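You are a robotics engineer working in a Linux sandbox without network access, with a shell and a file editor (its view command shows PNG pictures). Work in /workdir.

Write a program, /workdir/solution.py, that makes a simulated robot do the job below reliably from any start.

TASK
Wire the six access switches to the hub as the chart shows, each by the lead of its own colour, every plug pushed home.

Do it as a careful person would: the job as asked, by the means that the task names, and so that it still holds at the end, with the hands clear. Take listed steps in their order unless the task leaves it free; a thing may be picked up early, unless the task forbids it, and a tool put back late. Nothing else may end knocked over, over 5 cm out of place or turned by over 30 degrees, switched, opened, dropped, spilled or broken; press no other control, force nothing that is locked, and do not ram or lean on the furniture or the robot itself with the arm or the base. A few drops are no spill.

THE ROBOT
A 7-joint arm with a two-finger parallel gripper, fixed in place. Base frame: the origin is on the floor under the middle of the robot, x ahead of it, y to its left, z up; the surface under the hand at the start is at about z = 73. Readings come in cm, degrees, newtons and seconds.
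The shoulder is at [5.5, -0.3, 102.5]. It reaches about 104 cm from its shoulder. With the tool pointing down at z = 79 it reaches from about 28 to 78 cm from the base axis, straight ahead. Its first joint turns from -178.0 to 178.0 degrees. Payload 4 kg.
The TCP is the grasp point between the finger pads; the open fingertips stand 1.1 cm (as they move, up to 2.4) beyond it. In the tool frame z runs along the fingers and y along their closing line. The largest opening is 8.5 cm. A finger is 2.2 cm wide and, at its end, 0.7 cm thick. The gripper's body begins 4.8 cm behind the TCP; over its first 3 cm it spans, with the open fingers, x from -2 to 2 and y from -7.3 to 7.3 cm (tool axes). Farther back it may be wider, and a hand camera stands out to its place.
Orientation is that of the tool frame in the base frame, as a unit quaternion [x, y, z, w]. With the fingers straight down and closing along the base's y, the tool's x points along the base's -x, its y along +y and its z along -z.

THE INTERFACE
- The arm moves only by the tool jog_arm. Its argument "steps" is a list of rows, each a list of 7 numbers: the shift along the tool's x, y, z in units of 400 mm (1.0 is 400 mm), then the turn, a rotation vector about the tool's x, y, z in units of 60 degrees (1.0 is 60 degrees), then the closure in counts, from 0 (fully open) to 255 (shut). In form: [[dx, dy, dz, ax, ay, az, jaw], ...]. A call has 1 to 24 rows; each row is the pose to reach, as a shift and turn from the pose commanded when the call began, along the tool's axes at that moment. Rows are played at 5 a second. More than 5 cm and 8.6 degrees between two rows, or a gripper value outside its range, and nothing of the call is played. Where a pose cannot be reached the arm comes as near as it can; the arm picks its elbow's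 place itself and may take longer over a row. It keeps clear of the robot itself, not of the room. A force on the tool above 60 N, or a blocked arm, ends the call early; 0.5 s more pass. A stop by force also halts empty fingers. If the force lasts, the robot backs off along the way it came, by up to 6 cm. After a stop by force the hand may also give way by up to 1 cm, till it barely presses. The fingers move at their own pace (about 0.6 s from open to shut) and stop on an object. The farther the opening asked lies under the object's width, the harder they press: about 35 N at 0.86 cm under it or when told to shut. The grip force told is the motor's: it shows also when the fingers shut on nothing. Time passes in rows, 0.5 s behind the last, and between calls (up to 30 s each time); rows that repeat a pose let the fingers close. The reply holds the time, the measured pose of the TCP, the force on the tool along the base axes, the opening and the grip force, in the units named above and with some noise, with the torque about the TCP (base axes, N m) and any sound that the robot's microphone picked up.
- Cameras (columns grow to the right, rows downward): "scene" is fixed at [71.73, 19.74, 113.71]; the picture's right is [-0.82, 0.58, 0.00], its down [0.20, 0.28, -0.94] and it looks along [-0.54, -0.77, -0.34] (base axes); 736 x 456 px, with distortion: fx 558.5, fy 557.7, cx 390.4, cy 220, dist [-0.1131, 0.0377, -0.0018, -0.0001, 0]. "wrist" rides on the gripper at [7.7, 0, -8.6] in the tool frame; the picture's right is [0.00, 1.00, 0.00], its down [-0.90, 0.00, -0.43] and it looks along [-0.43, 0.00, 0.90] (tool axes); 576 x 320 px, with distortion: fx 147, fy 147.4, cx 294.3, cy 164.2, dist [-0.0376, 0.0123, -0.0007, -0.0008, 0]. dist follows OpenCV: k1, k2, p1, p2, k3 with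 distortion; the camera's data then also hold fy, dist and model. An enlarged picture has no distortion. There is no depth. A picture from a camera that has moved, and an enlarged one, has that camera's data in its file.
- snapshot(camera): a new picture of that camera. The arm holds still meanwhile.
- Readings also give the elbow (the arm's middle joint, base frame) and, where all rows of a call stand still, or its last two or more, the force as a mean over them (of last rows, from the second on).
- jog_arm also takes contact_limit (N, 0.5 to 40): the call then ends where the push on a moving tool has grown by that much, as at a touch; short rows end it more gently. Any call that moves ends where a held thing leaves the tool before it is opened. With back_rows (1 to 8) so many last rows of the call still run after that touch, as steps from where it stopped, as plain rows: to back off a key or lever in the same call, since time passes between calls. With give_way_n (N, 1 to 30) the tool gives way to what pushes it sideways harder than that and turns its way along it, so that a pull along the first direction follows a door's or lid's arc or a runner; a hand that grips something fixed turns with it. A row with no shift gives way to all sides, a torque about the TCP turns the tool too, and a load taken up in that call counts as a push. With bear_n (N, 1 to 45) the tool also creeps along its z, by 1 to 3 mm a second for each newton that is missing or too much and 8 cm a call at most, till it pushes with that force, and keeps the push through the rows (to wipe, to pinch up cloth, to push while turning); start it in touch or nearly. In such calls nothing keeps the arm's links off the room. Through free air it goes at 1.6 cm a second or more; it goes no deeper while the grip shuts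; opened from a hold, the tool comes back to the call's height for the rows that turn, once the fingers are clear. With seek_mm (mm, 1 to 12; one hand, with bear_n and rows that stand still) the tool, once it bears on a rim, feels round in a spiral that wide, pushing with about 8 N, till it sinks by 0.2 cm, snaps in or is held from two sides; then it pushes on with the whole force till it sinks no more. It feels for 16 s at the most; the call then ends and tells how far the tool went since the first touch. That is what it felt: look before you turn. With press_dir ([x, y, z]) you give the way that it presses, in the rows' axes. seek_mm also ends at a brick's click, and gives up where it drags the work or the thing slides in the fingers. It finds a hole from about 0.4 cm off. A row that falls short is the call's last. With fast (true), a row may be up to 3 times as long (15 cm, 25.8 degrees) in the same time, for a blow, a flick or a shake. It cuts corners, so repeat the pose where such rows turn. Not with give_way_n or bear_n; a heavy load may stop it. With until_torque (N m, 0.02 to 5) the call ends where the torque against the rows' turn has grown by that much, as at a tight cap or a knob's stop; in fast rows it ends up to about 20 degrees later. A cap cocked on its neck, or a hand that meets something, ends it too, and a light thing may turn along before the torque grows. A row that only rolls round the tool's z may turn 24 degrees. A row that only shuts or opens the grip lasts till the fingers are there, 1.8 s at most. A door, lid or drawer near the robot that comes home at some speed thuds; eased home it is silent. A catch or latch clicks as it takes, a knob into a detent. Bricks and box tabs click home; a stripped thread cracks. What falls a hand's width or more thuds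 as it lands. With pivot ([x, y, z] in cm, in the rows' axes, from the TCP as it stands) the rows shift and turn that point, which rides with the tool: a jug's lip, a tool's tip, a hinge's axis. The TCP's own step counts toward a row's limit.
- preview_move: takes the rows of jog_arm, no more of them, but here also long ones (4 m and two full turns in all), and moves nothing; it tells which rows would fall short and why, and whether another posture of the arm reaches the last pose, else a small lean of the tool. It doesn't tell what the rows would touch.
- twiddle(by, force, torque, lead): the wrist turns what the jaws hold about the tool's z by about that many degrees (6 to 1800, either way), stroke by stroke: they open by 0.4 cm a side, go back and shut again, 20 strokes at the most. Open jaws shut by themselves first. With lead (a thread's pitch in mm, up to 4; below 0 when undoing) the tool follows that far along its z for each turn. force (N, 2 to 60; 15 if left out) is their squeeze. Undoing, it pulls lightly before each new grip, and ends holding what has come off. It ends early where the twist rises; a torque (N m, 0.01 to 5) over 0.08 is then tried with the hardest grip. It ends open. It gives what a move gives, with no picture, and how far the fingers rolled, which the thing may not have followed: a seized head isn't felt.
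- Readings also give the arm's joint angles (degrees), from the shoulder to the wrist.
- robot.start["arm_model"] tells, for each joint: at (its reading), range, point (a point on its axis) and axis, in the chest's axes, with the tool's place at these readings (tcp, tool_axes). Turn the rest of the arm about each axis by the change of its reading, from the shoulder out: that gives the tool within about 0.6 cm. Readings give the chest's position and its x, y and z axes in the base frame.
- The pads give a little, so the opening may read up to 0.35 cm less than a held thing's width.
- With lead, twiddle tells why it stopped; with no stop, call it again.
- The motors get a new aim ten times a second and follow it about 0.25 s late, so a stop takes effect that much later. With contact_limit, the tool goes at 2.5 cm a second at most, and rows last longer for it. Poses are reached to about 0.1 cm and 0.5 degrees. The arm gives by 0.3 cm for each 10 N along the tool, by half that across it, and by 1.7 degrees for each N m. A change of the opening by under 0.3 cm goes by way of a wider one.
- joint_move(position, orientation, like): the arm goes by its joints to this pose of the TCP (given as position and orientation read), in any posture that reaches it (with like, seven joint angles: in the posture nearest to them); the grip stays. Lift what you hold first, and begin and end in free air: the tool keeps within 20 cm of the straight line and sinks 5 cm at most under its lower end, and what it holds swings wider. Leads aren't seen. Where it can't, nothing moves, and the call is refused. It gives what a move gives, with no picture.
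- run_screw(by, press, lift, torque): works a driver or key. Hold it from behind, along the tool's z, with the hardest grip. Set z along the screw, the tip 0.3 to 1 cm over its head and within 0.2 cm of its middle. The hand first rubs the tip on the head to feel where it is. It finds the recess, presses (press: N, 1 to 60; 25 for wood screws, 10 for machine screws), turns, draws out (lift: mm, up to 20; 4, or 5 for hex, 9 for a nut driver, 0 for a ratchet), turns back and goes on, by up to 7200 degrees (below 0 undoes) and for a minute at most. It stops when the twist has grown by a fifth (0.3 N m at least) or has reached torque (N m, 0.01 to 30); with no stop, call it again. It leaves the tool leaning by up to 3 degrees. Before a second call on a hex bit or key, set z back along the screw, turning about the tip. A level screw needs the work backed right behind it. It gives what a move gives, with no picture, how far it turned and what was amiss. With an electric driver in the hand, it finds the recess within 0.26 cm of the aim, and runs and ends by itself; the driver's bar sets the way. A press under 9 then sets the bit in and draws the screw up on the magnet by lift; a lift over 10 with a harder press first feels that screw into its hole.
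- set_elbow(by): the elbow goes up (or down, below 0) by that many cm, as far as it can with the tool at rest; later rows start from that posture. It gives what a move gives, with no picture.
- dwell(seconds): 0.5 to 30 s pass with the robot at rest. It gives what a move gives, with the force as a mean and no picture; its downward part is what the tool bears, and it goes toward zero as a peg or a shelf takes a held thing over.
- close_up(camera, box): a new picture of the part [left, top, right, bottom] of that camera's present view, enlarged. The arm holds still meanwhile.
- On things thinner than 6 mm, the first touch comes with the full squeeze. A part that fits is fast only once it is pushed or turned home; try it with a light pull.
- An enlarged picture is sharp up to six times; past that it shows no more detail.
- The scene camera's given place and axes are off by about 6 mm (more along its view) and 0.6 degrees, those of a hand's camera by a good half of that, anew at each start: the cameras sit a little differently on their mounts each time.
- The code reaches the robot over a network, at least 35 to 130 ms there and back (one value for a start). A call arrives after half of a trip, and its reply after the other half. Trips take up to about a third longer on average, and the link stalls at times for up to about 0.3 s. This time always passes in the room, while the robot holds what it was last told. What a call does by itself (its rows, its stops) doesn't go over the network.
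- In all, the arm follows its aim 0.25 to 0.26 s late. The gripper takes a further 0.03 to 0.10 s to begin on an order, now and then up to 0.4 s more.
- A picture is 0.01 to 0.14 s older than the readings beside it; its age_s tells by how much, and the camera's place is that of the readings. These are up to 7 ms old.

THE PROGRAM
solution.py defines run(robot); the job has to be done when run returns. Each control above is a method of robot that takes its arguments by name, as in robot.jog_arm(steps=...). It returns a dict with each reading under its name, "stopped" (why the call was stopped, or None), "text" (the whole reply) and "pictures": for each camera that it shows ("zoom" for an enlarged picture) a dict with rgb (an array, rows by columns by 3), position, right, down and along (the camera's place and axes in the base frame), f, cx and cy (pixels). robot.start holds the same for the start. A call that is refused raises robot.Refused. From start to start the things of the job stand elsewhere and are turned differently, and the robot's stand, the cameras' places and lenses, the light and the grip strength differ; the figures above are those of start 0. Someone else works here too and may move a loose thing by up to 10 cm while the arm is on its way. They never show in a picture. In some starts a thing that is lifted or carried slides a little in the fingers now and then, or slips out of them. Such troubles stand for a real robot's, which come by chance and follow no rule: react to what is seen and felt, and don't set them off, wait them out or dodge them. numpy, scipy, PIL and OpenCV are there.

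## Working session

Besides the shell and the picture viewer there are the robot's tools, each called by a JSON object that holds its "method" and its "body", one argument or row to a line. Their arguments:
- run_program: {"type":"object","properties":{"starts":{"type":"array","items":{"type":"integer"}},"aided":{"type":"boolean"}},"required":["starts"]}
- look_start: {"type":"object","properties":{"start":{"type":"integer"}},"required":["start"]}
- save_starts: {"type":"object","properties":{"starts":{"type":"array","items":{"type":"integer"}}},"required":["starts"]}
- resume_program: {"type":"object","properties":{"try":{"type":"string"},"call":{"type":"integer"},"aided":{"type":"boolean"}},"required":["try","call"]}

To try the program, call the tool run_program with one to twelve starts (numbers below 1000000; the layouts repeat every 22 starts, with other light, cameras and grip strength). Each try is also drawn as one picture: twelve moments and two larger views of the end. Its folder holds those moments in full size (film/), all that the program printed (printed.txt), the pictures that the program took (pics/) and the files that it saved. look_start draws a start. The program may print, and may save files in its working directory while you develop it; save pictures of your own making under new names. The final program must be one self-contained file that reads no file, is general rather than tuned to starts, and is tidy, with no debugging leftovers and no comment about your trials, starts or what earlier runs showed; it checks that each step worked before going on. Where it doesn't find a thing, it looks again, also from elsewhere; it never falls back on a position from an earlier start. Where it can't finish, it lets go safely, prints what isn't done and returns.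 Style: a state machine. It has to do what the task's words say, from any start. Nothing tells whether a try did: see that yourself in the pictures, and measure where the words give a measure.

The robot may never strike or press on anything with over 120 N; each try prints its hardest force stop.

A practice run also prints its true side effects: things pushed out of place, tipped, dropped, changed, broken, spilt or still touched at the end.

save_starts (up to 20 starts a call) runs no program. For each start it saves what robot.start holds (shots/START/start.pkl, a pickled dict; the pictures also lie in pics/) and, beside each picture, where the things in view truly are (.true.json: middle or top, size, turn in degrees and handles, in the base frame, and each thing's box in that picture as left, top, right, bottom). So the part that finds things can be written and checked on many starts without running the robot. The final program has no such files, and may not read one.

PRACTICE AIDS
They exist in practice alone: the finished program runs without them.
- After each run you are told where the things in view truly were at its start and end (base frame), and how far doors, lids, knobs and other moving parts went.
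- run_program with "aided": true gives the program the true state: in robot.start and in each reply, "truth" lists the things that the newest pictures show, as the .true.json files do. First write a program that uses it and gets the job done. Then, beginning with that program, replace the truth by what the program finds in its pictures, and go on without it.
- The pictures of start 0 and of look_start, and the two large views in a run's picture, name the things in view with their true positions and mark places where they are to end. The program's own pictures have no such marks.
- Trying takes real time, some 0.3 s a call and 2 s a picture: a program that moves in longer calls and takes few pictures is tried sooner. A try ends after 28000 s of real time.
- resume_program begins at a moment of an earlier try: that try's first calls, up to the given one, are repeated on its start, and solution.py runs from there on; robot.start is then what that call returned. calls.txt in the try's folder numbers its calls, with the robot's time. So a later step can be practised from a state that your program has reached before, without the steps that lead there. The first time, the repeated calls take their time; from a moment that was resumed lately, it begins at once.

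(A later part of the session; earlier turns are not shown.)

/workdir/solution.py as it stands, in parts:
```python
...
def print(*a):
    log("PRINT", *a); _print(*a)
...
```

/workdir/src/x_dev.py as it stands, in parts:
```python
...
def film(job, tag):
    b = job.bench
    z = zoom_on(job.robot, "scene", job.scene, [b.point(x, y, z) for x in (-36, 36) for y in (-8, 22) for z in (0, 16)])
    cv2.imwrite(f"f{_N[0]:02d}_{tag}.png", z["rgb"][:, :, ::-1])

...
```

{"method": "run_program", "body": {
  "starts": [480,502,524,546,568,486,496,499]
}}

```text
start 480: the program ran to its end; ended at 1591 s after 1280 calls; force stops 0; side effects: none; picture: runs/049_start480/film.png
truly, at the start (base frame, cm): red lead middle [51.0, -10.1, 73.3]; red plug middle [51.9, 13.2, 73.5], turned 161.0 degrees; red plug middle [50.4, -33.4, 73.5], turned 132.0 degrees; yellow lead middle [62.6, -24.9, 73.4]; yellow plug middle [60.6, -1.7, 73.5], turned 6.0 degrees; yellow plug middle [65.0, -47.8, 73.6], turned 178.0 degrees; green lead middle [43.1, -24.2, 73.3]; green plug middle [41.8, -0.9, 73.5], turned 16.0 degrees; green plug middle [44.4, -47.5, 73.5], turned 165.0 degrees; blue lead middle [57.0, -29.8, 73.3]; blue plug middle [52.4, -7.2, 73.5], turned 135.0 degrees; blue plug middle [59.4, -52.5, 73.5], turned -9.0 degrees; orange lead middle [47.5, -14.5, 73.3]; orange plug middle [47.8, 8.9, 73.5], turned 38.0 degrees; orange plug middle [47.2, -37.8, 73.5], turned 173.0 degrees; purple lead middle [58.5, -21.4, 73.4]
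truly, at the end (base frame, cm): red lead middle [33.9, -4.9, 86.7]; red plug middle [37.5, 9.0, 76.2], turned 177.0 degrees; red plug middle [35.0, -16.9, 76.8], turned 55.0 degrees; yellow lead middle [37.0, -8.8, 82.1]; yellow plug middle [35.0, -23.7, 76.8], turned -49.0 degrees; yellow plug middle [37.5, 1.5, 76.2], turned -144.0 degrees; green lead middle [36.8, -15.8, 78.8]; green plug middle [37.5, -6.0, 76.2], turned 180.0 degrees; green plug middle [35.0, -13.5, 76.8], turned 60.0 degrees; blue lead middle [32.5, -25.9, 82.0]; blue plug middle [35.0, -20.3, 76.8], turned 127.0 degrees; blue plug middle [37.5, -38.0, 76.2], turned 10.0 degrees; orange lead middle [30.2, -37.1, 85.3]; orange plug middle [35.0, -30.5, 76.7], turned 121.0 degrees; orange plug middle [37.5, -45.5, 76.2], turned 27.0 degrees; purple lead middle [32.1, -39.0, 85.4]
purple lead: there is no room for the fingers
yellow lead: something is in the fingers' way
yellow lead: there is no room for the fingers
All six leads are plugged in.

start 502: the program ran to its end; ended at 2438 s after 1984 calls; force stops 0; side effects: none; picture: runs/049_start502/film.png
truly, at the start (base frame, cm): red lead middle [51.0, -10.1, 73.3]; red plug middle [51.9, 13.2, 73.5], turned 161.0 degrees; red plug middle [50.4, -33.4, 73.5], turned 132.0 degrees; yellow lead middle [62.6, -24.9, 73.4]; yellow plug middle [60.6, -1.7, 73.5], turned 6.0 degrees; yellow plug middle [65.0, -47.8, 73.6], turned 178.0 degrees; green lead middle [43.1, -24.2, 73.3]; green plug middle [41.8, -0.9, 73.5], turned 16.0 degrees; green plug middle [44.4, -47.5, 73.5], turned 165.0 degrees; blue lead middle [57.0, -29.8, 73.3]; blue plug middle [52.4, -7.2, 73.5], turned 135.0 degrees; blue plug middle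 [59.4, -52.5, 73.5], turned -9.0 degrees; orange lead middle [47.5, -14.5, 73.3]; orange plug middle [47.8, 8.9, 73.5], turned 38.0 degrees; orange plug middle [47.2, -37.8, 73.5], turned 173.0 degrees; purple lead middle [58.5, -21.4, 73.4]
truly, at the end (base frame, cm): red lead middle [33.8, -4.9, 86.7]; red plug middle [37.5, 9.0, 76.2], turned -178.0 degrees; red plug middle [35.0, -16.9, 76.8], turned 45.0 degrees; yellow lead middle [36.8, -9.4, 81.5]; yellow plug middle [35.0, -23.7, 76.8], turned 3.0 degrees; yellow plug middle [37.5, 1.5, 76.2], turned -139.0 degrees; green lead middle [36.2, -17.0, 80.0]; green plug middle [37.5, -6.0, 76.2], turned -178.0 degrees; green plug middle [35.0, -13.5, 76.8], turned 58.0 degrees; blue lead middle [31.7, -27.6, 86.5]; blue plug middle [35.0, -20.3, 76.8], turned 134.0 degrees; blue plug middle [37.5, -38.0, 76.2], turned 9.0 degrees; orange lead middle [30.6, -36.9, 85.7]; orange plug middle [35.0, -30.5, 76.8], turned 113.0 degrees; orange plug middle [37.5, -45.5, 76.2], turned 27.0 degrees; purple lead middle [32.4, -39.0, 85.6]
yellow lead: something is in the fingers' way
yellow lead: the plug is not where it was seen
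yellow lead: the plug is not where it was seen
All six leads are plugged in.

start 524: the program ran to its end; ended at 1599 s after 1387 calls; force stops 0; side effects: none; picture: runs/049_start524/film.png
truly, at the start (base frame, cm): red lead middle [51.0, -10.1, 73.3]; red plug middle [51.9, 13.2, 73.5], turned 161.0 degrees; red plug middle [50.4, -33.4, 73.5], turned 132.0 degrees; yellow lead middle [62.6, -24.9, 73.4]; yellow plug middle [60.6, -1.7, 73.5], turned 6.0 degrees; yellow plug middle [65.0, -47.8, 73.6], turned 178.0 degrees; green lead middle [43.1, -24.2, 73.3]; green plug middle [41.8, -0.9, 73.5], turned 16.0 degrees; green plug middle [44.4, -47.5, 73.5], turned 165.0 degrees; blue lead middle [57.0, -29.8, 73.3]; blue plug middle [52.4, -7.2, 73.5], turned 135.0 degrees; blue plug middle [59.4, -52.5, 73.5], turned -9.0 degrees; orange lead middle [47.5, -14.5, 73.3]; orange plug middle [47.8, 8.9, 73.5], turned 38.0 degrees; orange plug middle [47.2, -37.8, 73.5], turned 173.0 degrees; purple lead middle [58.5, -21.4, 73.4]
truly, at the end (base frame, cm): red lead middle [33.1, -4.9, 86.3]; red plug middle [37.5, 9.0, 76.2], turned -178.0 degrees; red plug middle [35.0, -16.9, 76.8], turned 53.0 degrees; yellow lead middle [38.1, -9.2, 79.1]; yellow plug middle [37.5, 1.5, 76.2], turned -100.0 degrees; yellow plug middle [35.0, -23.7, 76.8], turned -95.0 degrees; green lead middle [36.1, -17.2, 79.8]; green plug middle [37.5, -6.0, 76.2], turned -178.0 degrees; green plug middle [35.0, -13.5, 76.8], turned 59.0 degrees; blue lead middle [31.4, -27.5, 86.2]; blue plug middle [35.0, -20.3, 76.8], turned 134.0 degrees; blue plug middle [37.5, -38.0, 76.2], turned 9.0 degrees; orange lead middle [30.5, -37.0, 85.7]; orange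 plug middle [35.0, -30.5, 76.8], turned 119.0 degrees; orange plug middle [37.5, -45.5, 76.2], turned 31.0 degrees; purple lead middle [32.3, -39.1, 85.6]
All six leads are plugged in.

start 546: the program ran to its end; ended at 1398 s after 1203 calls; force stops 0; side effects: none; picture: runs/049_start546/film.png
truly, at the start (base frame, cm): red lead middle [51.0, -10.1, 73.3]; red plug middle [51.9, 13.2, 73.5], turned 161.0 degrees; red plug middle [50.4, -33.4, 73.5], turned 132.0 degrees; yellow lead middle [62.6, -24.9, 73.4]; yellow plug middle [60.6, -1.7, 73.5], turned 6.0 degrees; yellow plug middle [65.0, -47.8, 73.6], turned 178.0 degrees; green lead middle [43.1, -24.2, 73.3]; green plug middle [41.8, -0.9, 73.5], turned 16.0 degrees; green plug middle [44.4, -47.5, 73.5], turned 165.0 degrees; blue lead middle [57.0, -29.8, 73.3]; blue plug middle [52.4, -7.2, 73.5], turned 135.0 degrees; blue plug middle [59.4, -52.5, 73.5], turned -9.0 degrees; orange lead middle [47.5, -14.5, 73.3]; orange plug middle [47.8, 8.9, 73.5], turned 38.0 degrees; orange plug middle [47.2, -37.8, 73.5], turned 173.0 degrees; purple lead middle [58.5, -21.4, 73.4]
truly, at the end (base frame, cm): red lead middle [32.6, -4.7, 86.1]; red plug middle [37.5, 9.0, 76.2], turned 179.0 degrees; red plug middle [35.0, -16.9, 76.8], turned 50.0 degrees; yellow lead middle [37.6, -12.0, 83.0]; yellow plug middle [37.5, 1.5, 76.2], turned -92.0 degrees; yellow plug middle [35.1, -23.7, 76.8], turned -26.0 degrees; green lead middle [35.9, -16.9, 79.5]; green plug middle [37.5, -6.0, 76.2], turned 179.0 degrees; green plug middle [35.0, -13.5, 76.8], turned 60.0 degrees; blue lead middle [31.3, -27.6, 86.1]; blue plug middle [35.0, -20.3, 76.8], turned 130.0 degrees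; blue plug middle [37.5, -38.0, 76.2], turned 12.0 degrees; orange lead middle [30.6, -37.0, 85.8]; orange plug middle [35.0, -30.5, 76.8], turned 116.0 degrees; orange plug middle [37.5, -45.5, 76.2], turned 31.0 degrees; purple lead middle [32.3, -39.1, 85.6]
All six leads are plugged in.

start 568: the program ran to its end; ended at 1504 s after 1275 calls; force stops 0; side effects: none; picture: runs/049_start568/film.png
truly, at the start (base frame, cm): red lead middle [51.0, -10.1, 73.3]; red plug middle [51.9, 13.2, 73.5], turned 161.0 degrees; red plug middle [50.4, -33.4, 73.5], turned 132.0 degrees; yellow lead middle [62.6, -24.9, 73.4]; yellow plug middle [60.6, -1.7, 73.5], turned 6.0 degrees; yellow plug middle [65.0, -47.8, 73.6], turned 178.0 degrees; green lead middle [43.1, -24.2, 73.3]; green plug middle [41.8, -0.9, 73.5], turned 16.0 degrees; green plug middle [44.4, -47.5, 73.5], turned 165.0 degrees; blue lead middle [57.0, -29.8, 73.3]; blue plug middle [52.4, -7.2, 73.5], turned 135.0 degrees; blue plug middle [59.4, -52.5, 73.5], turned -9.0 degrees; orange lead middle [47.5, -14.5, 73.3]; orange plug middle [47.8, 8.9, 73.5], turned 38.0 degrees; orange plug middle [47.2, -37.8, 73.5], turned 173.0 degrees; purple lead middle [58.5, -21.4, 73.4]
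truly, at the end (base frame, cm): red lead middle [34.2, -4.9, 86.9]; red plug middle [37.5, 9.0, 76.2], turned -177.0 degrees; red plug middle [35.0, -16.9, 76.8], turned 25.0 degrees; yellow lead middle [36.7, -9.9, 82.2]; yellow plug middle [35.0, -23.7, 76.8], turned -31.0 degrees; yellow plug middle [37.5, 1.5, 76.2], turned -127.0 degrees; green lead middle [35.8, -14.7, 78.7]; green plug middle [37.5, -6.0, 76.2], turned 179.0 degrees; green plug middle [35.0, -13.5, 76.8], turned 62.0 degrees; blue lead middle [31.6, -27.8, 86.4]; blue plug middle [35.0, -20.3, 76.8], turned 129.0 degrees; blue plug middle [37.5, -38.0, 76.2], turned 8.0 degrees; orange lead middle [30.7, -37.0, 85.8]; orange plug middle [35.0, -30.5, 76.8], turned 118.0 degrees; orange plug middle [37.5, -45.5, 76.2], turned 24.0 degrees; purple lead middle [32.5, -39.0, 85.7]
All six leads are plugged in.

start 486: the program ran to its end; ended at 1698 s after 1265 calls; force stops 0; side effects: none; picture: runs/049_start486/film.png
truly, at the start (base frame, cm): red lead middle [26.2, -53.9, 73.3]; red plug middle [43.0, -37.7, 73.5], turned 110.0 degrees; red plug middle [9.6, -70.3, 73.5], turned 119.0 degrees; yellow lead middle [27.8, -67.7, 73.3]; yellow plug middle [43.1, -50.1, 73.5], turned -40.0 degrees; yellow plug middle [12.7, -85.4, 73.5], turned 140.0 degrees; green lead middle [21.2, -48.5, 73.4]; green plug middle [35.4, -30.2, 73.5], turned -45.0 degrees; green plug middle [9.1, -68.4, 73.5], turned 147.0 degrees; blue lead middle [8.8, -63.2, 73.8]; blue plug middle [23.7, -71.6, 73.9], turned 11.0 degrees; blue plug middle [-7.7, -74.6, 73.5], turned -37.0 degrees; orange lead middle [22.7, -52.2, 73.3]; orange plug middle [39.9, -36.3, 73.5], turned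 54.0 degrees; orange plug middle [5.6, -68.0, 73.5], turned 124.0 degrees; purple lead middle [28.2, -57.5, 73.3]
truly, at the end (base frame, cm): red lead middle [20.7, -34.7, 86.8]; red plug middle [32.9, -27.2, 76.2], turned 131.0 degrees; red plug middle [12.8, -43.8, 76.8], turned -12.0 degrees; yellow lead middle [17.4, -42.7, 83.3]; yellow plug middle [27.6, -32.5, 76.2], turned 99.0 degrees; yellow plug middle [8.0, -48.6, 76.8], turned -78.0 degrees; green lead middle [13.5, -44.0, 80.7]; green plug middle [22.3, -37.8, 76.2], turned 147.0 degrees; green plug middle [15.2, -41.4, 76.8], turned -17.0 degrees; blue lead middle [0.6, -48.0, 83.4]; blue plug middle [10.4, -46.2, 76.8], turned 0.0 degrees; blue plug middle [-0.4, -60.4, 76.2], turned 56.0 degrees; orange lead middle [-1.8, -54.5, 80.5]; orange plug middle [3.2, -53.4, 76.8], turned 54.0 degrees; orange plug middle [-5.6, -65.8, 76.2], turned 8.0 degrees; purple lead middle [-2.4, -58.7, 80.8]
yellow lead: something is in the fingers' way
yellow lead: the plug did not go in
All six leads are plugged in.

start 496: the program ran to its end; ended at 1632 s after 1235 calls; force stops 0; side effects: none; picture: runs/049_start496/film.png
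truly, at the start (base frame, cm): red lead middle [51.9, -28.3, 73.7]; red plug middle [45.8, -5.8, 73.6], turned 20.0 degrees; red plug middle [55.4, -51.3, 73.5], turned -170.0 degrees; yellow lead middle [61.9, -18.3, 73.3]; yellow plug middle [62.6, 5.1, 73.5], turned -1.0 degrees; yellow plug middle [61.2, -41.6, 73.5], turned 178.0 degrees; green lead middle [42.7, -30.3, 73.3]; green plug middle [43.0, -7.0, 73.5], turned 15.0 degrees; green plug middle [42.4, -53.7, 73.5], turned 156.0 degrees; blue lead middle [48.8, -38.7, 73.3]; blue plug middle [53.3, -15.9, 73.5], turned 9.0 degrees; blue plug middle [44.3, -61.6, 73.5], turned 77.0 degrees; orange lead middle [49.0, -20.5, 73.5]; orange plug middle [49.4, 2.5, 73.5], turned 171.0 degrees; orange plug middle [55.0, -42.8, 73.5], turned 20.0 degrees; purple lead middle [56.9, -19.2, 73.3]
truly, at the end (base frame, cm): red lead middle [41.2, -8.6, 81.3]; red plug middle [37.5, 4.0, 76.2], turned 23.0 degrees; red plug middle [35.0, -21.9, 76.8], turned -119.0 degrees; yellow lead middle [35.9, -17.1, 79.6]; yellow plug middle [37.5, -3.5, 76.2], turned -172.0 degrees; yellow plug middle [35.0, -28.7, 76.8], turned -4.0 degrees; green lead middle [31.4, -16.8, 86.5]; green plug middle [37.5, -11.0, 76.2], turned -179.0 degrees; green plug middle [35.0, -18.5, 76.8], turned 62.0 degrees; blue lead middle [33.5, -29.6, 80.3]; blue plug middle [35.0, -25.3, 76.8], turned 82.0 degrees; blue plug middle [37.5, -43.0, 76.2], turned 18.0 degrees; orange lead middle [30.7, -42.3, 86.1]; orange plug middle [35.0, -35.5, 76.7], turned -64.0 degrees; orange plug middle [37.5, -50.5, 76.2], turned -159.0 degrees; purple lead middle [38.6, -43.7, 80.9]
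yellow lead: there is no room for the fingers
yellow lead: there is no room for the fingers
blue lead: the plug did not go in
All six leads are plugged in.
The plug in hub socket 1 is not seen to be home.

start 499: the program ran to its end; ended at 1551 s after 1156 calls; force stops 0; side effects: none; picture: runs/049_start499/film.png
truly, at the start (base frame, cm): red lead middle [38.7, -20.3, 74.3]; red plug middle [55.7, -31.0, 73.5], turned -86.0 degrees; red plug middle [30.4, -2.2, 68.8], turned 51.0 degrees; yellow lead middle [28.1, -62.2, 73.3]; yellow plug middle [45.6, -46.8, 73.5], turned -48.0 degrees; yellow plug middle [10.5, -77.5, 73.5], turned 131.0 degrees; green lead middle [18.3, -46.3, 74.6]; green plug middle [14.5, -26.6, 73.9], turned 32.0 degrees; green plug middle [7.4, -65.0, 73.5], turned 138.0 degrees; blue lead middle [26.6, -55.4, 73.3]; blue plug middle [38.9, -36.1, 73.5], turned 156.0 degrees; blue plug middle [10.6, -72.3, 73.5], turned 90.0 degrees; orange lead middle [31.7, -38.5, 73.3]; orange plug middle [46.5, -20.5, 73.5], turned 131.0 degrees; orange plug middle [16.9, -56.5, 73.5], turned 129.0 degrees; purple lead middle [32.7, -47.1, 73.5]
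truly, at the end (base frame, cm): red lead middle [33.6, -23.9, 82.6]; red plug middle [23.4, -33.2, 76.8], turned 123.0 degrees; red plug middle [43.5, -16.6, 76.2], turned 178.0 degrees; yellow lead middle [24.7, -27.7, 85.5]; yellow plug middle [38.2, -21.9, 76.2], turned 132.0 degrees; yellow plug middle [18.6, -38.0, 76.8], turned -2.0 degrees; green lead middle [27.6, -27.0, 79.9]; green plug middle [32.9, -27.2, 76.2], turned -18.0 degrees; green plug middle [25.8, -30.7, 76.8], turned 47.0 degrees; blue lead middle [16.8, -38.0, 82.5]; blue plug middle [21.0, -35.5, 76.8], turned 85.0 degrees; blue plug middle [10.3, -49.9, 76.2], turned -24.0 degrees; orange lead middle [12.8, -47.9, 77.5]; orange plug middle [13.8, -42.8, 76.8], turned 119.0 degrees; orange plug middle [5.0, -55.1, 76.2], turned -10.0 degrees; purple lead middle [6.8, -48.0, 86.6]
orange lead: the plug did not go in
All six leads are plugged in.
```

```bash
cd /workdir; for s in 480 502 524 546 568 486 496 499; do echo "=== $s"; grep "^chart \[" runs/049_start$s/log.txt | sed -E 's/(\.[0-9])[0-9]+/\1/g; s/chart //' | tr '\n' ' '; echo; grep -c "^chosen FREE" runs/049_start$s/log.txt; grep -E "^(swing|chosen FREE)" runs/049_start$s/log.txt | sed -E 's/chosen FREE.*/|/; s/swing //' | tr '\n' ' '; echo; grep "^inspect" runs/049_start$s/log.txt | tail -7| tr '\n' ' '; echo; grep "^chart match" runs/049_start$s/log.txt | tail -1; grep -cE "SNAG|EXC|TRAVEL FAILED" runs/049_start$s/log.txt; done
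```

```text
=== 480
[64.7, -21.0, 73.9, -94.3] [64.7, -20.9, 74.1, -94.4] [63.4, -21.4, 74.0, -94.0] [59.4, -21.0, 74.0, -82.8] [64.3, -20.4, 74.0, -93.9] 
3
| | 0 0 0 0 0 0 0 0 0 0 0 1 1 1 1 1 1 1 2 2 2 2 2 2 2 2 | 0 0 0 0 0 0 0 0 0 0 0 0 0 0 1 1 11 10 10 10 10 10 10 10 10 10 10 
inspect 0 35 {8: -0.02, 9: -0.02, 6: -0.04} inspect 0 35 {0: -0.02, 1: -0.02, 2: -0.02, 3: -0.02, 4: 0.02, 5: 0.02} inspect 15 35 {10: -0.02, 11: 0.02, 7: 0.0} 
chart match 529 743 540
0
=== 502
[65.0, -21.1, 73.9, -94.2] [65.0, -21.0, 73.9, -94.5] [62.8, -21.2, 73.9, -90.8] [64.7, -21.1, 74.0, -94.9] [58.6, -21.9, 73.9, -80.1] [64.6, -20.9, 73.9, -94.8] [61.6, -21.1, 73.9, -87.6] [64.9, -20.7, 73.9, -94.5] 
4
| -1 -1 -1 -1 -1 -1 -1 -1 -1 -1 -1 | 2 -2 -2 -2 -2 -2 -2 -2 -2 -1 -1 -1 0 0 0 0 3 3 3 3 3 4 4 3 3 | -1 -1 -1 -1 0 -1 -1 -1 0 0 0 0 0 7 17 | 4 -1 -1 -1 -1 -1 0 0 0 0 0 0 0 1 8 8 8 8 8 8 8 8 8 8 8 
inspect 0 35 {8: 0.04, 9: 0.06, 6: 0.02} inspect 0 35 {0: 0.06, 1: 0.08, 3: 0.06, 4: 0.1, 5: 0.12} inspect -30 35 {0: 0.06, 1: 0.08, 3: 0.06, 4: 0.1, 5: 0.12, 2: 0.04} inspect 15 35 {10: -0.02, 11: 0.0, 7: 0.02} 
chart match 863 873 878
0
=== 524
[64.9, -21.1, 73.9, -94.3] [64.6, -21.6, 74.0, -93.9] [59.7, -22.0, 73.9, -83.0] [64.4, -21.0, 73.9, -94.2] [60.2, -21.3, 73.9, -85.5] [64.4, -20.7, 73.9, -94.6] 
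3
| 0 0 0 0 0 0 0 0 0 0 0 | 0 0 0 0 0 0 0 0 0 0 0 0 0 0 1 1 3 3 3 7 10 10 10 10 10 10 11 11 | 1 1 1 1 1 1 1 1 1 1 1 1 1 1 2 3 7 7 9 9 9 9 10 10 10 
inspect -30 35 {1: 0.06, 3: 0.02, 5: 0.04, 2: 0.1, 4: 0.02} inspect 30 35 {1: 0.06, 3: 0.02, 5: 0.04, 2: 0.1, 4: 0.02} inspect -60 25 {1: 0.06, 3: 0.02, 5: 0.04, 2: 0.1, 4: 0.02} inspect 0 35 {8: 0.02, 9: 0.02, 6: 0.02} inspect 0 35 {0: 0.04, 3: 0.02, 4: 0.04, 5: 0.04} inspect -30 35 {0: 0.04, 3: 0.02, 4: 0.04, 5: 0.04, 1: 0.04, 2: 0.04} inspect 15 35 {10: -0.02, 11: 0.02, 7: 0.0} 
chart match 992 996 997
0
=== 546
[64.8, -21.1, 73.9, -94.4] [64.7, -21.0, 73.9, -94.6] [63.3, -21.8, 73.9, -92.7] [62.8, -21.0, 74.0, -92.0] 
3
| 1 1 1 1 1 1 1 1 1 1 1 | 2 2 2 2 2 2 2 2 2 2 2 3 3 3 3 3 3 4 4 4 4 4 4 4 4 | 1 1 1 1 1 1 1 1 1 1 1 1 1 1 1 2 2 2 2 2 2 2 2 2 2 2 
inspect 0 35 {8: 0.0, 9: -0.02, 6: -0.02} inspect 0 35 {0: -0.04, 1: 0.02, 3: -0.04, 4: 0.02, 5: 0.0} inspect -30 35 {0: -0.04, 1: 0.02, 3: -0.04, 4: 0.02, 5: 0.0, 2: 0.02} inspect 15 35 {10: -0.08, 11: -0.04, 7: -0.04} 
chart match 910 912 919
0
=== 568
[64.9, -21.0, 73.9, -94.3] [64.2, -22.7, 73.9, -93.3] [62.8, -21.3, 74.0, -91.6] [64.3, -21.1, 74.0, -94.9] [63.6, -20.8, 74.0, -93.4] 
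3
| 0 0 0 0 0 0 0 0 0 0 0 | 0 0 0 0 0 0 0 0 0 0 0 0 0 0 0 0 0 0 1 1 1 1 1 3 3 | 1 1 1 1 1 1 1 1 1 1 1 1 1 1 2 1 2 1 2 2 2 2 2 2 2 2 2 2 
inspect 0 35 {8: -0.06, 9: -0.08, 6: -0.06} inspect 0 35 {0: -0.04, 3: -0.02, 4: 0.0, 5: 0.0} inspect -30 35 {0: -0.04, 3: -0.02, 4: 0.0, 5: 0.0, 1: -0.08, 2: -0.08} inspect 15 35 {11: -0.1, 7: -0.1} inspect -15 25 {11: -0.1, 7: -0.1} inspect 45 35 {11: -0.1, 7: -0.1, 10: -0.06} 
chart match 966 1047 978
0
=== 486
[35.7, -64.5, 73.9, -142.0] [35.7, -64.8, 73.9, -141.3] [35.6, -64.0, 74.0, -142.6] 
2
| | 2 0 0 0 0 0 0 0 0 1 1 0 0 1 0 0 0 1 1 1 1 1 1 1 1 0 1 
inspect 0 35 {8: -0.02, 9: 0.0, 6: -0.02} inspect 0 35 {0: 0.0, 1: 0.0, 3: -0.02, 4: 0.06, 5: 0.04} inspect 30 35 {0: 0.0, 1: 0.0, 3: -0.02, 4: 0.06, 5: 0.04, 2: 0.04} inspect 45 35 {10: -0.04, 11: -0.02, 7: -0.02} 
chart match 694 1095 724
0
=== 496
[67.4, -14.9, 73.8, -91.2] 
0

inspect 60 35 {1: 0.08, 2: 0.1, 3: 0.06, 4: 0.08, 5: 0.08} inspect 0 35 {8: 0.04, 9: 0.02, 6: 0.02} inspect 0 35 {1: 0.08, 2: 0.08, 3: 0.08, 4: 0.08, 5: 0.08} inspect -30 35 {1: 0.08, 2: 0.08, 3: 0.08, 4: 0.08, 5: 0.08} inspect 30 35 {1: 0.08, 2: 0.08, 3: 0.08, 4: 0.08, 5: 0.08} inspect -60 35 {1: 0.08, 2: 0.08, 3: 0.08, 4: 0.08, 5: 0.08} inspect 30 35 {10: 0.06, 11: 0.08, 7: 0.04} 
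chart match 1142 1145 1149
0
=== 499
[43.9, -57.0, 73.9, -129.4] 
0

inspect 0 35 {8: -0.02, 9: -0.02, 6: -0.02} inspect 0 35 {0: 0.02, 1: 0.0, 2: 0.0, 3: 0.0, 4: 0.0, 5: 0.0} inspect 0 25 {10: -0.06, 11: 0.0, 7: -0.04} 
chart match 768 776 774
0
```

```bash
cd /workdir; cat > t48.py <<'E'
import cv2,sys,numpy as np
ims=[]
for r in sys.argv[1:]:
    f=cv2.imread(f'runs/{r}/film.png'); a=f[:200,:320]; b=f[400:600,960:1280]
    im=cv2.resize(np.hstack([a,b]),None,fx=1.25,fy=1.25); cv2.putText(im,r,(50,18),0,.6,(0,255,255),2); ims.append(im)
if len(ims)%2: ims.append(ims[0]*0)
cv2.imwrite('v/a.png',np.vstack([np.hstack(ims[i:i+2]) for i in range(0,len(ims),2)]))
E
python3 t48.py 049_start{480,502,524,546,568,486,496,499}
```

```text
(no output)
```

View /workdir/v/a.png

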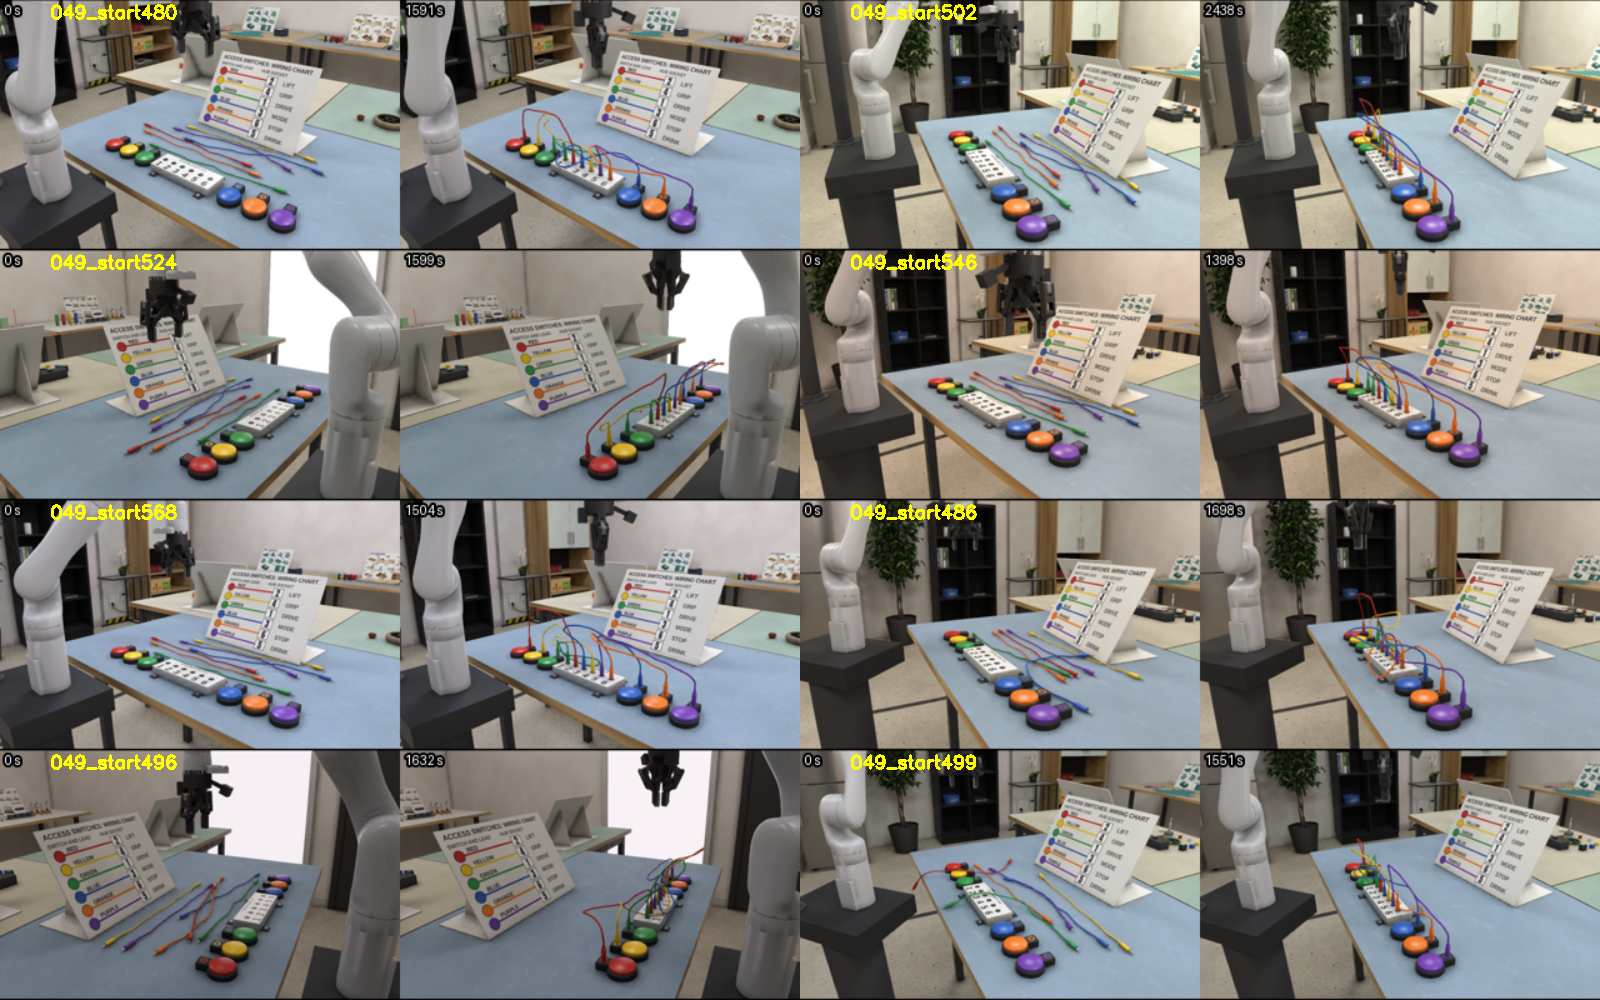

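```bash
cd /workdir; mkdir -p old/v12; cp src/*.py old/v12/; python3 mkfinal.py; sed -n 1,450p final.py
```

```text
once []
unknown set() 2218 lines
"""Wires six access switches to their hub as the chart shows.

A state machine: find the row of switches, measure the sockets (which also calibrates the hand
camera), read the chart, then, plug by plug: survey the leads, pick a plug up with the hand leaning,
stand it upright over its socket, push it home and check it.  Units are cm, degrees and newtons.
"""
from collections import Counter
from dataclasses import dataclass
from enum import Enum, auto
from itertools import permutations, product

import cv2
import numpy as np
from scipy.ndimage import binary_fill_holes, map_coordinates
from scipy.optimize import least_squares, linear_sum_assignment
from scipy.sparse.csgraph import dijkstra
from scipy.spatial import cKDTree
from scipy.spatial.transform import Rotation

LEFT, UP = np.eye(3)[1:]
COLOURS = ("red", "orange", "yellow", "green", "blue", "purple")
HUES = ((-22, 13), (13, 38), (38, 78), (95, 172), (207, 243), (250, 312))
BLANKED = -2  # less a colour: the label of a pixel where a fixed thing has that colour

# Sizes of the things.
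TABLE_Z = 73.0
HUB_HEIGHT, HUB_PITCH, HUB_DISC = 2.6, 3.4, 0.76
CAP_HEIGHT, CAP_RADIUS, CAP_TO_SOCKET = 2.3, 3.0, 4.3
BLOCK_HEIGHT, RING_OUTER, RING_INNER = 2.0, 0.85, 0.5
BARREL_RADIUS, BARREL_LENGTH, RELIEF_LENGTH, PIN_LENGTH = 0.55, 2.8, 0.9, 1.4
CABLE_RADIUS, CABLE_LENGTH = 0.2, 42.0
HUB_BOX = ((-10.7, -4.1, 0.0), (10.7, 3.3, HUB_HEIGHT))
HUB_FEET = ((7.0, -6.3, 0.0), (9.5, 5.5, 0.5))
BLOCK_BOX = ((-1.4, -3.0, -BLOCK_HEIGHT), (1.4, 1.4, 0.0))
CHART_WIDTH, CHART_HEIGHT, CHART_LEAN, CHART_FOOT = 43.0, 29.7, 30.0, 0.9
CHART_TOP_ROW, CHART_PITCH, CHART_DISC_X, CHART_LINE_END_X, CHART_BOX_X = 22.0, 3.865, -17.1, 2.45, 4.55

# Sizes of the robot.
UPPER_ARM, FOREARM, HAND_LENGTH = 42.1, 31.4, 31.0
JOINT_LIMITS = np.array([172.0, 122.0, 172.0, 142.0, 172.0, 115.0, 172.0])
JOINT_MARGINS = np.array([40.0, 25.0, 60.0, 14.0, 50.0, 20.0, 50.0])
ELBOW_SWINGS = np.arange(-60.0, 61.0, 10.0)
FINGER_CORNER = np.array([-1.1, 0.0, 2.4])
RELEASE_WIDTH = 1.8
SEATED_GAP = 0.13

# Winding a cable round the shut fingers: the cm taken up for each degree, and their place from the chart's corner.
WINDING_RATE, BEARING = 0.021, 1.8 - 1.2j

# The angles at which a plug may lie between the fingers, each with its cost in the plans.
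HOLDS = {40: 0.0, 46: 0.4, 33: 0.3, 27: 0.7}

# The numerals 1 to 6 as the chart prints them, row by row, 2 mm to a mark.
NUMERALS = (
    "........ ...###.. ..####.. ..####.. ...###.. ...###.. ...###.. "
    "...###.. ...###.. ...###.. ...###.. ...###.. ...###.. ........",
    "........ .#####.. .######. .##..##. .##..##. .##.###. ....###. "
    "...###.. ...##... ..###... .###.... .######. .######. ........",
    "........ ..####.. .######. .##..##. .....##. ....###. ...####. "
    "....###. .....##. .##..##. .##..##. .######. .######. ........",
    "........ ...####. ..#####. ..#####. ..#####. ..#####. .##.###. "
    ".##.###. .##.###. #######. ######## ....###. ....###. ........",
    "........ .######. .######. .##..... .#####.. .######. .######. "
    ".....##. .....##. .##..##. .##..##. .######. .######. ........",
    "........ ..####.. .######. .##..##. .##..... .##..... .######. "
    ".######. .##..##. .##..##. .##..##. .######. ..####.. ........",
)


# ---------------------------------------------------------------- geometry

def unit(v):
    v = np.asarray(v, float)
    return v / np.linalg.norm(v, axis=-1, keepdims=True)


def wrap(angle):
    return (angle + 180.0) % 360.0 - 180.0


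def heading(v):
    return float(np.degrees(np.arctan2(v[1], v[0])))


def level(yaw):
    return np.array([np.cos(np.radians(yaw)), np.sin(np.radians(yaw)), 0.0])


def turn(axis, angle):
    """The matrix of a turn about a unit axis, or one for each of several angles."""
    cross = np.cross(np.eye(3), axis)
    angle = np.radians(angle)[..., None, None]
    return np.eye(3) + np.sin(angle) * cross + (1 - np.cos(angle)) * cross @ cross


def angle_between(a, b):
    return float(np.degrees(np.arccos(np.clip(unit(a) @ unit(b), -1, 1))))


def tool_axes(yaw, tilt):
    """The camera's side of the hand faces `yaw`; the fingers lean that way by `tilt`."""
    x = level(yaw)
    return np.column_stack([x, np.cross(-UP, x), -UP]) @ turn(LEFT, tilt)


def disc(radius):
    n = int(radius)
    rows, cols = np.mgrid[-n:n + 1, -n:n + 1]
    return (np.hypot(rows, cols) <= radius).astype(np.uint8)


class Sheet:
    """A rectangle of a plane, sampled as a picture: columns run along `across`, rows along `along`."""

    def __init__(self, origin, across, along, span_across, span_along, step):
        self.across, self.along, self.step = np.asarray(across), np.asarray(along), step
        self.corner = origin + span_across[0] * self.across + span_along[0] * self.along
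        self.shape = (int(round((span_along[1] - span_along[0]) / step)) + 1,
                      int(round((span_across[1] - span_across[0]) / step)) + 1)

    @classmethod
    def around(cls, centre, half, step):
        return cls(np.asarray(centre, float), level(0), level(90), (-half, half), (-half, half), step)

    def point(self, col, row):
        return self.corner + self.step * (np.multiply.outer(col, self.across) + np.multiply.outer(row, self.along))

    def grid(self):
        rows, cols = np.indices(self.shape)
        return self.point(cols, rows)


# ---------------------------------------------------------------- pictures

def colour_labels(rgb):
    """For each pixel the index of its lead colour, or -1."""
    hue, sat, value = cv2.split(cv2.cvtColor(rgb.astype(np.float32) / 255, cv2.COLOR_RGB2HSV))
    hue = (hue + 30) % 360 - 30
    labels = np.full(hue.shape, -1, np.int8)
    for index, (low, high) in enumerate(HUES):
        floor = {"blue": 0.47, "green": 0.36, "purple": 0.36}.get(COLOURS[index], 0.44)
        labels[(hue >= low) & (hue < high) & (sat > floor) & (sat * value > 0.09)] = index
    return labels


def softness(rgb):
    """How much a camera's pictures need sharpening, by the steepness of their edges: 0 for a sharp one."""
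    grey = rgb.astype(np.float32).mean(2)
    slope, span = np.hypot(*np.gradient(grey)), cv2.morphologyEx(grey, cv2.MORPH_GRADIENT, disc(3))
    edges = (slope == cv2.dilate(slope, disc(1))) & (span > 50)
    return float(np.clip((0.54 - np.percentile(slope[edges] / span[edges], 80)) / 0.08, 0, 2)) if edges.any() else 0.0


def sharpened(picture, amount):
    rgb = picture["rgb"]
    return {**picture, "rgb": cv2.addWeighted(rgb, 1 + amount, cv2.GaussianBlur(rgb, (0, 0), 1.0), -amount, 0)}


class View:
    """A picture with its camera.  `mount` corrects the camera's place: a shift and a turn in its own axes."""

    def __init__(self, picture, mount=None):
        self.rgb = picture["rgb"]
        self.told_place = np.array(picture["position"], float)
        self.told_axes = np.array([picture["right"], picture["down"], picture["along"]], float)
        self.focal = np.array([picture["f"], picture.get("fy", picture["f"])], float)
        self.centre = np.array([picture["cx"], picture["cy"]], float)
        self.dist = np.array(picture.get("dist", np.zeros(5)), float)
        self.size = np.array(self.rgb.shape[1::-1])
        self._labels = None
        self.correct(np.zeros(6) if mount is None else mount)

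    def correct(self, mount):
        self.place = self.told_place + mount[:3] @ self.told_axes
        self.axes = Rotation.from_rotvec(mount[3:]).as_matrix() @ self.told_axes

    @property
    def labels(self):
        if self._labels is None:
            self._labels = colour_labels(cv2.GaussianBlur(self.rgb, (0, 0), 0.6))
        return self._labels

    def project(self, points):
        q = (np.asarray(points) - self.place) @ self.axes.T
        xy = np.clip(q[..., :2] / np.maximum(q[..., 2:], 1e-3), -4, 4)
        if self.dist.any():
            k1, k2, p1, p2, k3 = self.dist
            x, y = xy[..., 0], xy[..., 1]
            r2 = x * x + y * y
            gain = 1 + r2 * (k1 + r2 * (k2 + r2 * k3))
            xy = np.stack([x * gain + 2 * p1 * x * y + p2 * (r2 + 2 * x * x),
                           y * gain + p1 * (r2 + 2 * y * y) + 2 * p2 * x * y], -1)
        return xy * self.focal + self.centre

    def sees(self, points, margin=0):
        pixels = self.project(points)
        return ((pixels >= margin) & (pixels <= self.size - 1 - margin)).all(-1)

    def scale(self, point):
        """Pixels for each cm at that point."""
        return self.focal[0] / ((point - self.place) @ self.axes[2])

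    def rays(self, pixels):
        """Directions through pixels of a picture without distortion."""
        return np.column_stack([(pixels - self.centre) / self.focal, np.ones(len(pixels))]) @ self.axes

    def lookup(self, image, points, outside):
        """The values of an image of this view's size at these points."""
        pixels = np.rint(self.project(points)).astype(int)
        inside = ((pixels >= 0) & (pixels < self.size)).all(-1)
        pixels[~inside] = 0
        return np.where(inside, image[pixels[..., 1], pixels[..., 0]], outside)

    def sample(self, points, image=None):
        pixels = self.project(points).astype(np.float32)
        return cv2.remap(self.rgb if image is None else image, pixels[..., 0], pixels[..., 1], cv2.INTER_LINEAR)


# ---------------------------------------------------------------- the arm

@dataclass
class Pose:
    """A place of the TCP and the tool's axes there."""
    place: np.ndarray
    axes: np.ndarray

    @classmethod
    def holding(cls, point, target, yaw, tilt):
        """The pose of this yaw and tilt that has a point of the tool frame at `target`."""
        axes = tool_axes(yaw, tilt)
        return cls(target - axes @ point, axes)

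    @property
    def yaw(self):
        return heading([-self.axes[1, 1], self.axes[0, 1]])

    @property
    def tilt(self):
        return angle_between(self.axes[:, 2], -UP)

    def shifted(self, by):
        return Pose(self.place + by, self.axes)

    def backed(self, by):
        return self.shifted(-by * self.axes[:, 2])

    def turn_to(self, other):
        return Rotation.from_matrix(self.axes.T @ other.axes).as_rotvec(degrees=True)

    def is_near(self, other, distance, angle):
        return np.linalg.norm(other.place - self.place) <= distance and np.linalg.norm(self.turn_to(other)) <= angle

    def path_to(self, other, step):
        """Poses on the straight way to another, at most `step` cm and 8 degrees apart; this one is left out."""
        shift, spin = other.place - self.place, self.turn_to(other)
        count = int(max(np.linalg.norm(shift) / step, np.linalg.norm(spin) / 8)) + 1
        return [Pose(self.place + share * shift, self.axes @ Rotation.from_rotvec(np.radians(share * spin)).as_matrix())
                for share in np.arange(1, count + 1) / count]

    def to_base(self, points):
        return self.place + np.asarray(points) @ self.axes.T

    def to_tool(self, points):
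        return (np.asarray(points) - self.place) @ self.axes


def ball_joint(first, bend, last):
    """The turn made by three joints in a row, as in the shoulder and the wrist."""
    return turn(UP, first) @ turn(LEFT, bend) @ turn(UP, last)


def ball_joint_angles(turns):
    """For each of several turns both sets of angles that make it: bent one way, and bent the other."""
    angles = np.degrees([np.arctan2(turns[:, 1, 2], turns[:, 0, 2]), np.arccos(np.clip(turns[:, 2, 2], -1, 1)),
                         np.arctan2(turns[:, 2, 1], -turns[:, 2, 0])]).T
    return np.array([angles, wrap(angles * [1, -1, 1] + [180, 0, 180])])


def triangle_angle(a, b, opposite):
    return np.degrees(np.arccos(np.clip((a * a + b * b - opposite * opposite) / (2 * a * b), -1, 1)))


class Arm:
    """Moves the hand and takes the hand camera's pictures."""

    def __init__(self, robot):
        self.robot = robot
        self.mount = np.zeros(6)
        self.heard, self.stopped = "", False
        self.shoulder = np.array(robot.start["chest position"]) + [robot.start["arm_model"]["point"][0][0], 0, 0]
        self.note(robot.start)
        self.jaw = self.counts(self.width)
        self.wide = View(robot.start["pictures"]["wrist"])
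        self.softness = softness(self.wide.rgb)
        self.lens_place = self.pose.to_tool(self.wide.told_place)
        self.lens_axes = self.wide.told_axes @ self.pose.axes

    def note(self, reply):
        self.pose = Pose(np.array(reply["position"], float), Rotation.from_quat(reply["orientation"]).as_matrix())
        self.joints = np.array(reply["joint angles"], float)
        self.width = reply["grip_width"]
        self.force = np.array(reply.get("mean force", reply["contact_force"]), float)
        self.heard += " ".join(line for line in reply["text"].splitlines() if line.startswith("heard"))

    def call(self, control, **arguments):
        """Runs one of the robot's moves; False if it was refused or stopped."""
        try:
            reply = control(**arguments)
        except self.robot.Refused:
            return False
        self.note(reply)
        self.stopped = bool(reply["stopped"])
        return not self.stopped

    # ------------------------------------------------------------ postures

    def hand_at(self, joints):
        upper = ball_joint(joints[0], joints[1], -joints[2])
        fore = upper @ turn(LEFT, joints[3])
        hand = fore @ ball_joint(-joints[4], joints[5], 180 - joints[6])
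        return Pose(self.shoulder + UPPER_ARM * upper[:, 2] + FOREARM * fore[:, 2] + HAND_LENGTH * hand[:, 2], hand)

    def postures(self, pose):
        """Joint angles for a pose: one row for each bend of the wrist and each swing of the elbow."""
        span = pose.backed(HAND_LENGTH).place - self.shoulder
        length = np.linalg.norm(span)
        elbow = 180 - triangle_angle(UPPER_ARM, FOREARM, length)
        lift = angle_between(span, UP) - triangle_angle(UPPER_ARM, length, FOREARM)
        upper = turn(span / length, ELBOW_SWINGS) @ ball_joint(heading(span), lift, 0)
        shoulder = ball_joint_angles(upper)[int(lift < 0)] * [1, 1, -1]
        wrists = ball_joint_angles((upper @ turn(LEFT, elbow)).transpose(0, 2, 1) @ pose.axes)
        wrists = wrap([0, 0, 180] + wrists * [-1, 1, -1])
        return np.vstack([np.column_stack([shoulder, np.full(len(wrist), elbow), wrist]) for wrist in wrists])

    def strains(self, poses):
        """For each posture, how near it comes to a limit or to a straight joint: 0 at ease, 1 and more out of reach."""
        joints = np.abs(np.unwrap([self.postures(pose) for pose in poses], period=360, axis=0))
        limits = 1 - ((JOINT_LIMITS - joints) / JOINT_MARGINS).min(2)
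        return np.max([limits, (60 - joints[..., 3]) / 38, (30 - joints[..., 5]) / 30], (0, 1)).clip(min=0)

    def strain(self, *poses):
        return self.strains(poses).min()

    def within_reach(self, pose):
        """This pose, moved on the level to or from the shoulder as little as it takes to reach it at ease."""
        inward = level(heading(self.shoulder - pose.place))
        poses = [pose.shifted(by * inward) for by in sorted(range(-8, 17, 2), key=abs)]
        return min(poses, key=lambda pose: max(self.strain(pose), 0.85))

    def best_posture(self, *poses):
        """The posture for the first pose that serves them all and is near the present one, and its cost."""
        joints, strains = self.postures(poses[0]), self.strains(poses)
        costs = 2 * strains ** 2 + 10 * (strains >= 1) + np.tile(ELBOW_SWINGS / 90, 2) ** 2 + 0.9 * (joints[:, 5] < 0) \
            + np.linalg.norm(joints - self.joints, axis=1) / 250
        return joints[costs.argmin()], costs.min()

    # ------------------------------------------------------------ moves

    @staticmethod
    def counts(width):
        return float(np.clip(255 * (1 - width / 8.5), 0, 255))

    def jog(self, poses, **options):
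        rows = [[*(self.pose.to_tool(pose.place) / 40).tolist(), *(self.pose.turn_to(pose) / 60).tolist(), self.jaw]
                for pose in poses]
        return self.call(self.robot.jog_arm, steps=rows, **options)

    def go(self, *route, step=4.0, limit=None):
        """Goes in straight lines; True if the hand got to the end.  With `limit` it stops at a push of that many N."""
        path = [pose for a, b in zip((self.pose, *route), route) for pose in a.path_to(b, step)]
        options = {} if limit is None else {"contact_limit": limit}
        return all(self.jog(path[k:k + 20], **options) and self.pose.is_near(path[k:k + 20][-1], 1.2, 4)
                   for k in range(0, len(path), 20))

    def swing(self, pose, joints):
        """Goes by the joints to a pose, in the posture nearest to the given one; True if the hand got there."""
        self.call(self.robot.joint_move, position=pose.place.tolist(),
                  orientation=Rotation.from_matrix(pose.axes).as_quat().tolist(), like=joints.tolist())
        return self.pose.is_near(pose, 1.2, 4)

    def press(self, force, rows):
        """Creeps straight down, for the time of so many rows, till the hand bears on something with this force."""
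        self.jog([self.pose] * rows, bear_n=force, press_dir=(-self.pose.axes[2]).tolist())

    def grip(self, width):
        self.jaw = self.counts(width)
        self.jog([self.pose] * 2)

    # ------------------------------------------------------------ pictures

    def aimed_at(self, target, yaw, tilt, distance):
        """The pose from which the camera sees `target` that far off, a little above its axis and the fingers."""
        sight = unit(self.lens_axes[2] - 0.21 * self.lens_axes[1])
        return Pose.holding(self.lens_place + distance * sight, target, yaw, tilt)

    def snapshot(self):
        return View(sharpened(self.robot.snapshot(camera="wrist")["pictures"]["wrist"], self.softness), self.mount)

    def wide_view(self):
        """The hand camera's present field of view, with no new picture."""
        self.wide.told_place = self.pose.to_base(self.lens_place)
        self.wide.told_axes = self.lens_axes @ self.pose.axes.T
        self.wide.correct(self.mount)
        return self.wide

    def close_up(self, points):
        """An enlarged picture that holds these points."""
        return View(sharpened(zoom_on(self.robot, "wrist", self.wide_view(), points), self.softness), self.mount)

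    def mosaic(self, points, zoom=2.4):
        """Enlarged pictures that cover these points, joined into one."""
        wide = self.wide_view()
        pixels = np.clip(wide.project(points), 0, wide.size)
        low, high = pixels.min(0), pixels.max(0)
        counts = np.maximum(np.ceil((high - low) * zoom / wide.size - 0.15), 1).astype(int)
        step = (high - low) / counts
        tiles = [enlarge(self.robot, "wrist", wide.size, low + step * cell - 3, low + step * cell + step + 3)
                 for cell in np.ndindex(*counts)]
        tiles = [sharpened(tile, self.softness) for tile in tiles]
        focal = zoom * wide.focal[0]
        corners = np.array([(np.array([[0, 0], wide.size]) - [t["cx"], t["cy"]]) * focal / t["f"] for t in tiles])
        centre = -corners[:, 0].min(0)
        width, height = (corners[:, 1].max(0) + centre).astype(int)
        rgb = np.zeros((height, width, 3), np.uint8)
        for tile in sorted(tiles, key=lambda t: t["f"]):
            gain = focal / tile["f"]
            warp = np.array([[gain, 0, centre[0] - gain * tile["cx"]], [0, gain, centre[1] - gain * tile["cy"]]])
            cv2.warpAffine(tile["rgb"], warp, (width, height), rgb, cv2.INTER_LINEAR, cv2.BORDER_TRANSPARENT)
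        return View({**tiles[-1], "rgb": rgb, "f": focal, "cx": centre[0], "cy": centre[1]}, self.mount)


def enlarge(robot, camera, size, low, high):
    half = size / 2 * np.clip(np.max((high - low) / size), 1 / 6, 1)
    middle = np.clip((low + high) / 2, half, size - half)
    box = [int(round(edge)) for edge in (*(middle - half), *(middle + half))]
    return robot.close_up(camera=camera, box=box)["pictures"]["zoom"]


def zoom_on(robot, camera, wide, points):
    pixels = np.clip(wide.project(points), 0, wide.size)
    return enlarge(robot, camera, wide.size, pixels.min(0), pixels.max(0))


def box_around(points, margin):
    """Points that span the given ones and a margin on the level."""
    return np.concatenate([np.atleast_2d(points) + margin * level(yaw) for yaw in range(0, 360, 45)])


# ---------------------------------------------------------------- the switches and the hub
```

```bash
cd /workdir; grep -nE "log\(|film\(|peek|pickle|open\(|imwrite|# dev|truth|start [0-9]|TODO|__import__|time\." final.py; echo ---; grep -nE "^\s*#|  # " final.py; echo ---; sed -n '/    def free(self)/,/def chart_shift/p' final.py; awk 'length>120' final.py | wc -l
```

```text
---
23:BLANKED = -2  # less a colour: the label of a pixel where a fixed thing has that colour
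25:# Sizes of the things.
38:# Sizes of the robot.
47:# Winding a cable round the shut fingers: the cm taken up for each degree, and their place from the chart's corner.
50:# The angles at which a plug may lie between the fingers, each with its cost in the plans.
53:# The numerals 1 to 6 as the chart prints them, row by row, 2 mm to a mark.
70:# ---------------------------------------------------------------- geometry
133:# ---------------------------------------------------------------- pictures
219:# ---------------------------------------------------------------- the arm
315:    # ------------------------------------------------------------ postures
357:    # ------------------------------------------------------------ moves
389:    # ------------------------------------------------------------ pictures
449:# ---------------------------------------------------------------- the switches and the hub
617:# ---------------------------------------------------------------- the chart
747:# ---------------------------------------------------------------- the leads
1096:# ---------------------------------------------------------------- room for the hand
1189:# ---------------------------------------------------------------- planning
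1507:# ---------------------------------------------------------------- the job
1530:# The pin's ways to a socket, one for each attempt, in cm away from the robot and up: low, which shoves hanging cables
1531:# aside; from above, in case that swept one under the plug; low and past the socket, to leave such a cable behind.
1534:# Where the pin is tried, along and across the hand's lean; the camera tells the first less well.
1608:    # ------------------------------------------------------------ getting to know the bench
1699:    # ------------------------------------------------------------ deciding
1859:    # ------------------------------------------------------------ taking a plug
2019:    # ------------------------------------------------------------ plugging it in
2126:    # ------------------------------------------------------------ finishing
---
    def free(self):
        """Peels a cable out from under the chart's card.  A plain pull would tow the chart, so the fingers wind it."""
        arm, grasp = self.arm, self.grasp
        fold, wind, _ = winding_stroke(arm, self.room, grasp, self.chart_home)
        self.setbacks["free"] += 1
        arm.grip(grasp.width)
        if not self.travel(grasp.pose.shifted(8 * UP), grasp.pose, *fold, *wind) or not self.take(grasp):
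            return self.back_off(grasp.width)
        if arm.width < 0.6 * CABLE_RADIUS:
            self.setback("the fingers missed the cable")
            return self.back_off(grasp.width)
        angle = 0
        for pose in wind if arm.go(*fold, step=1) else []:
            angle += 10
            if not arm.go(pose, step=1) or np.linalg.norm(arm.force) > 20 or self.chart_turns_along():
                break
        if angle:
            arm.go(*unwinding(self.room, arm.pose, angle), step=1)
        self.back_off(4.0)
        return State.READ_CHART

    def chart_turns_along(self):
        """Whether the chart turns with the fingers at its corner instead of giving up the cable."""
        side = self.chart.side_of(self.arm.pose.place)
        swing = self.chart.swing(self.scene_view(), side) - self.chart.swing(self.scene, side)
        return abs(swing) > 12

    def chart_shift(self, side):
0
```

```bash
cd /workdir; cp final.py solution.py; cp final.py old/final_v12.py; python3 -c "import solution; print('ok')"; md5sum solution.py
```

```text
ok
439d39add5d99bebf94fd08877d7f180  solution.py
```

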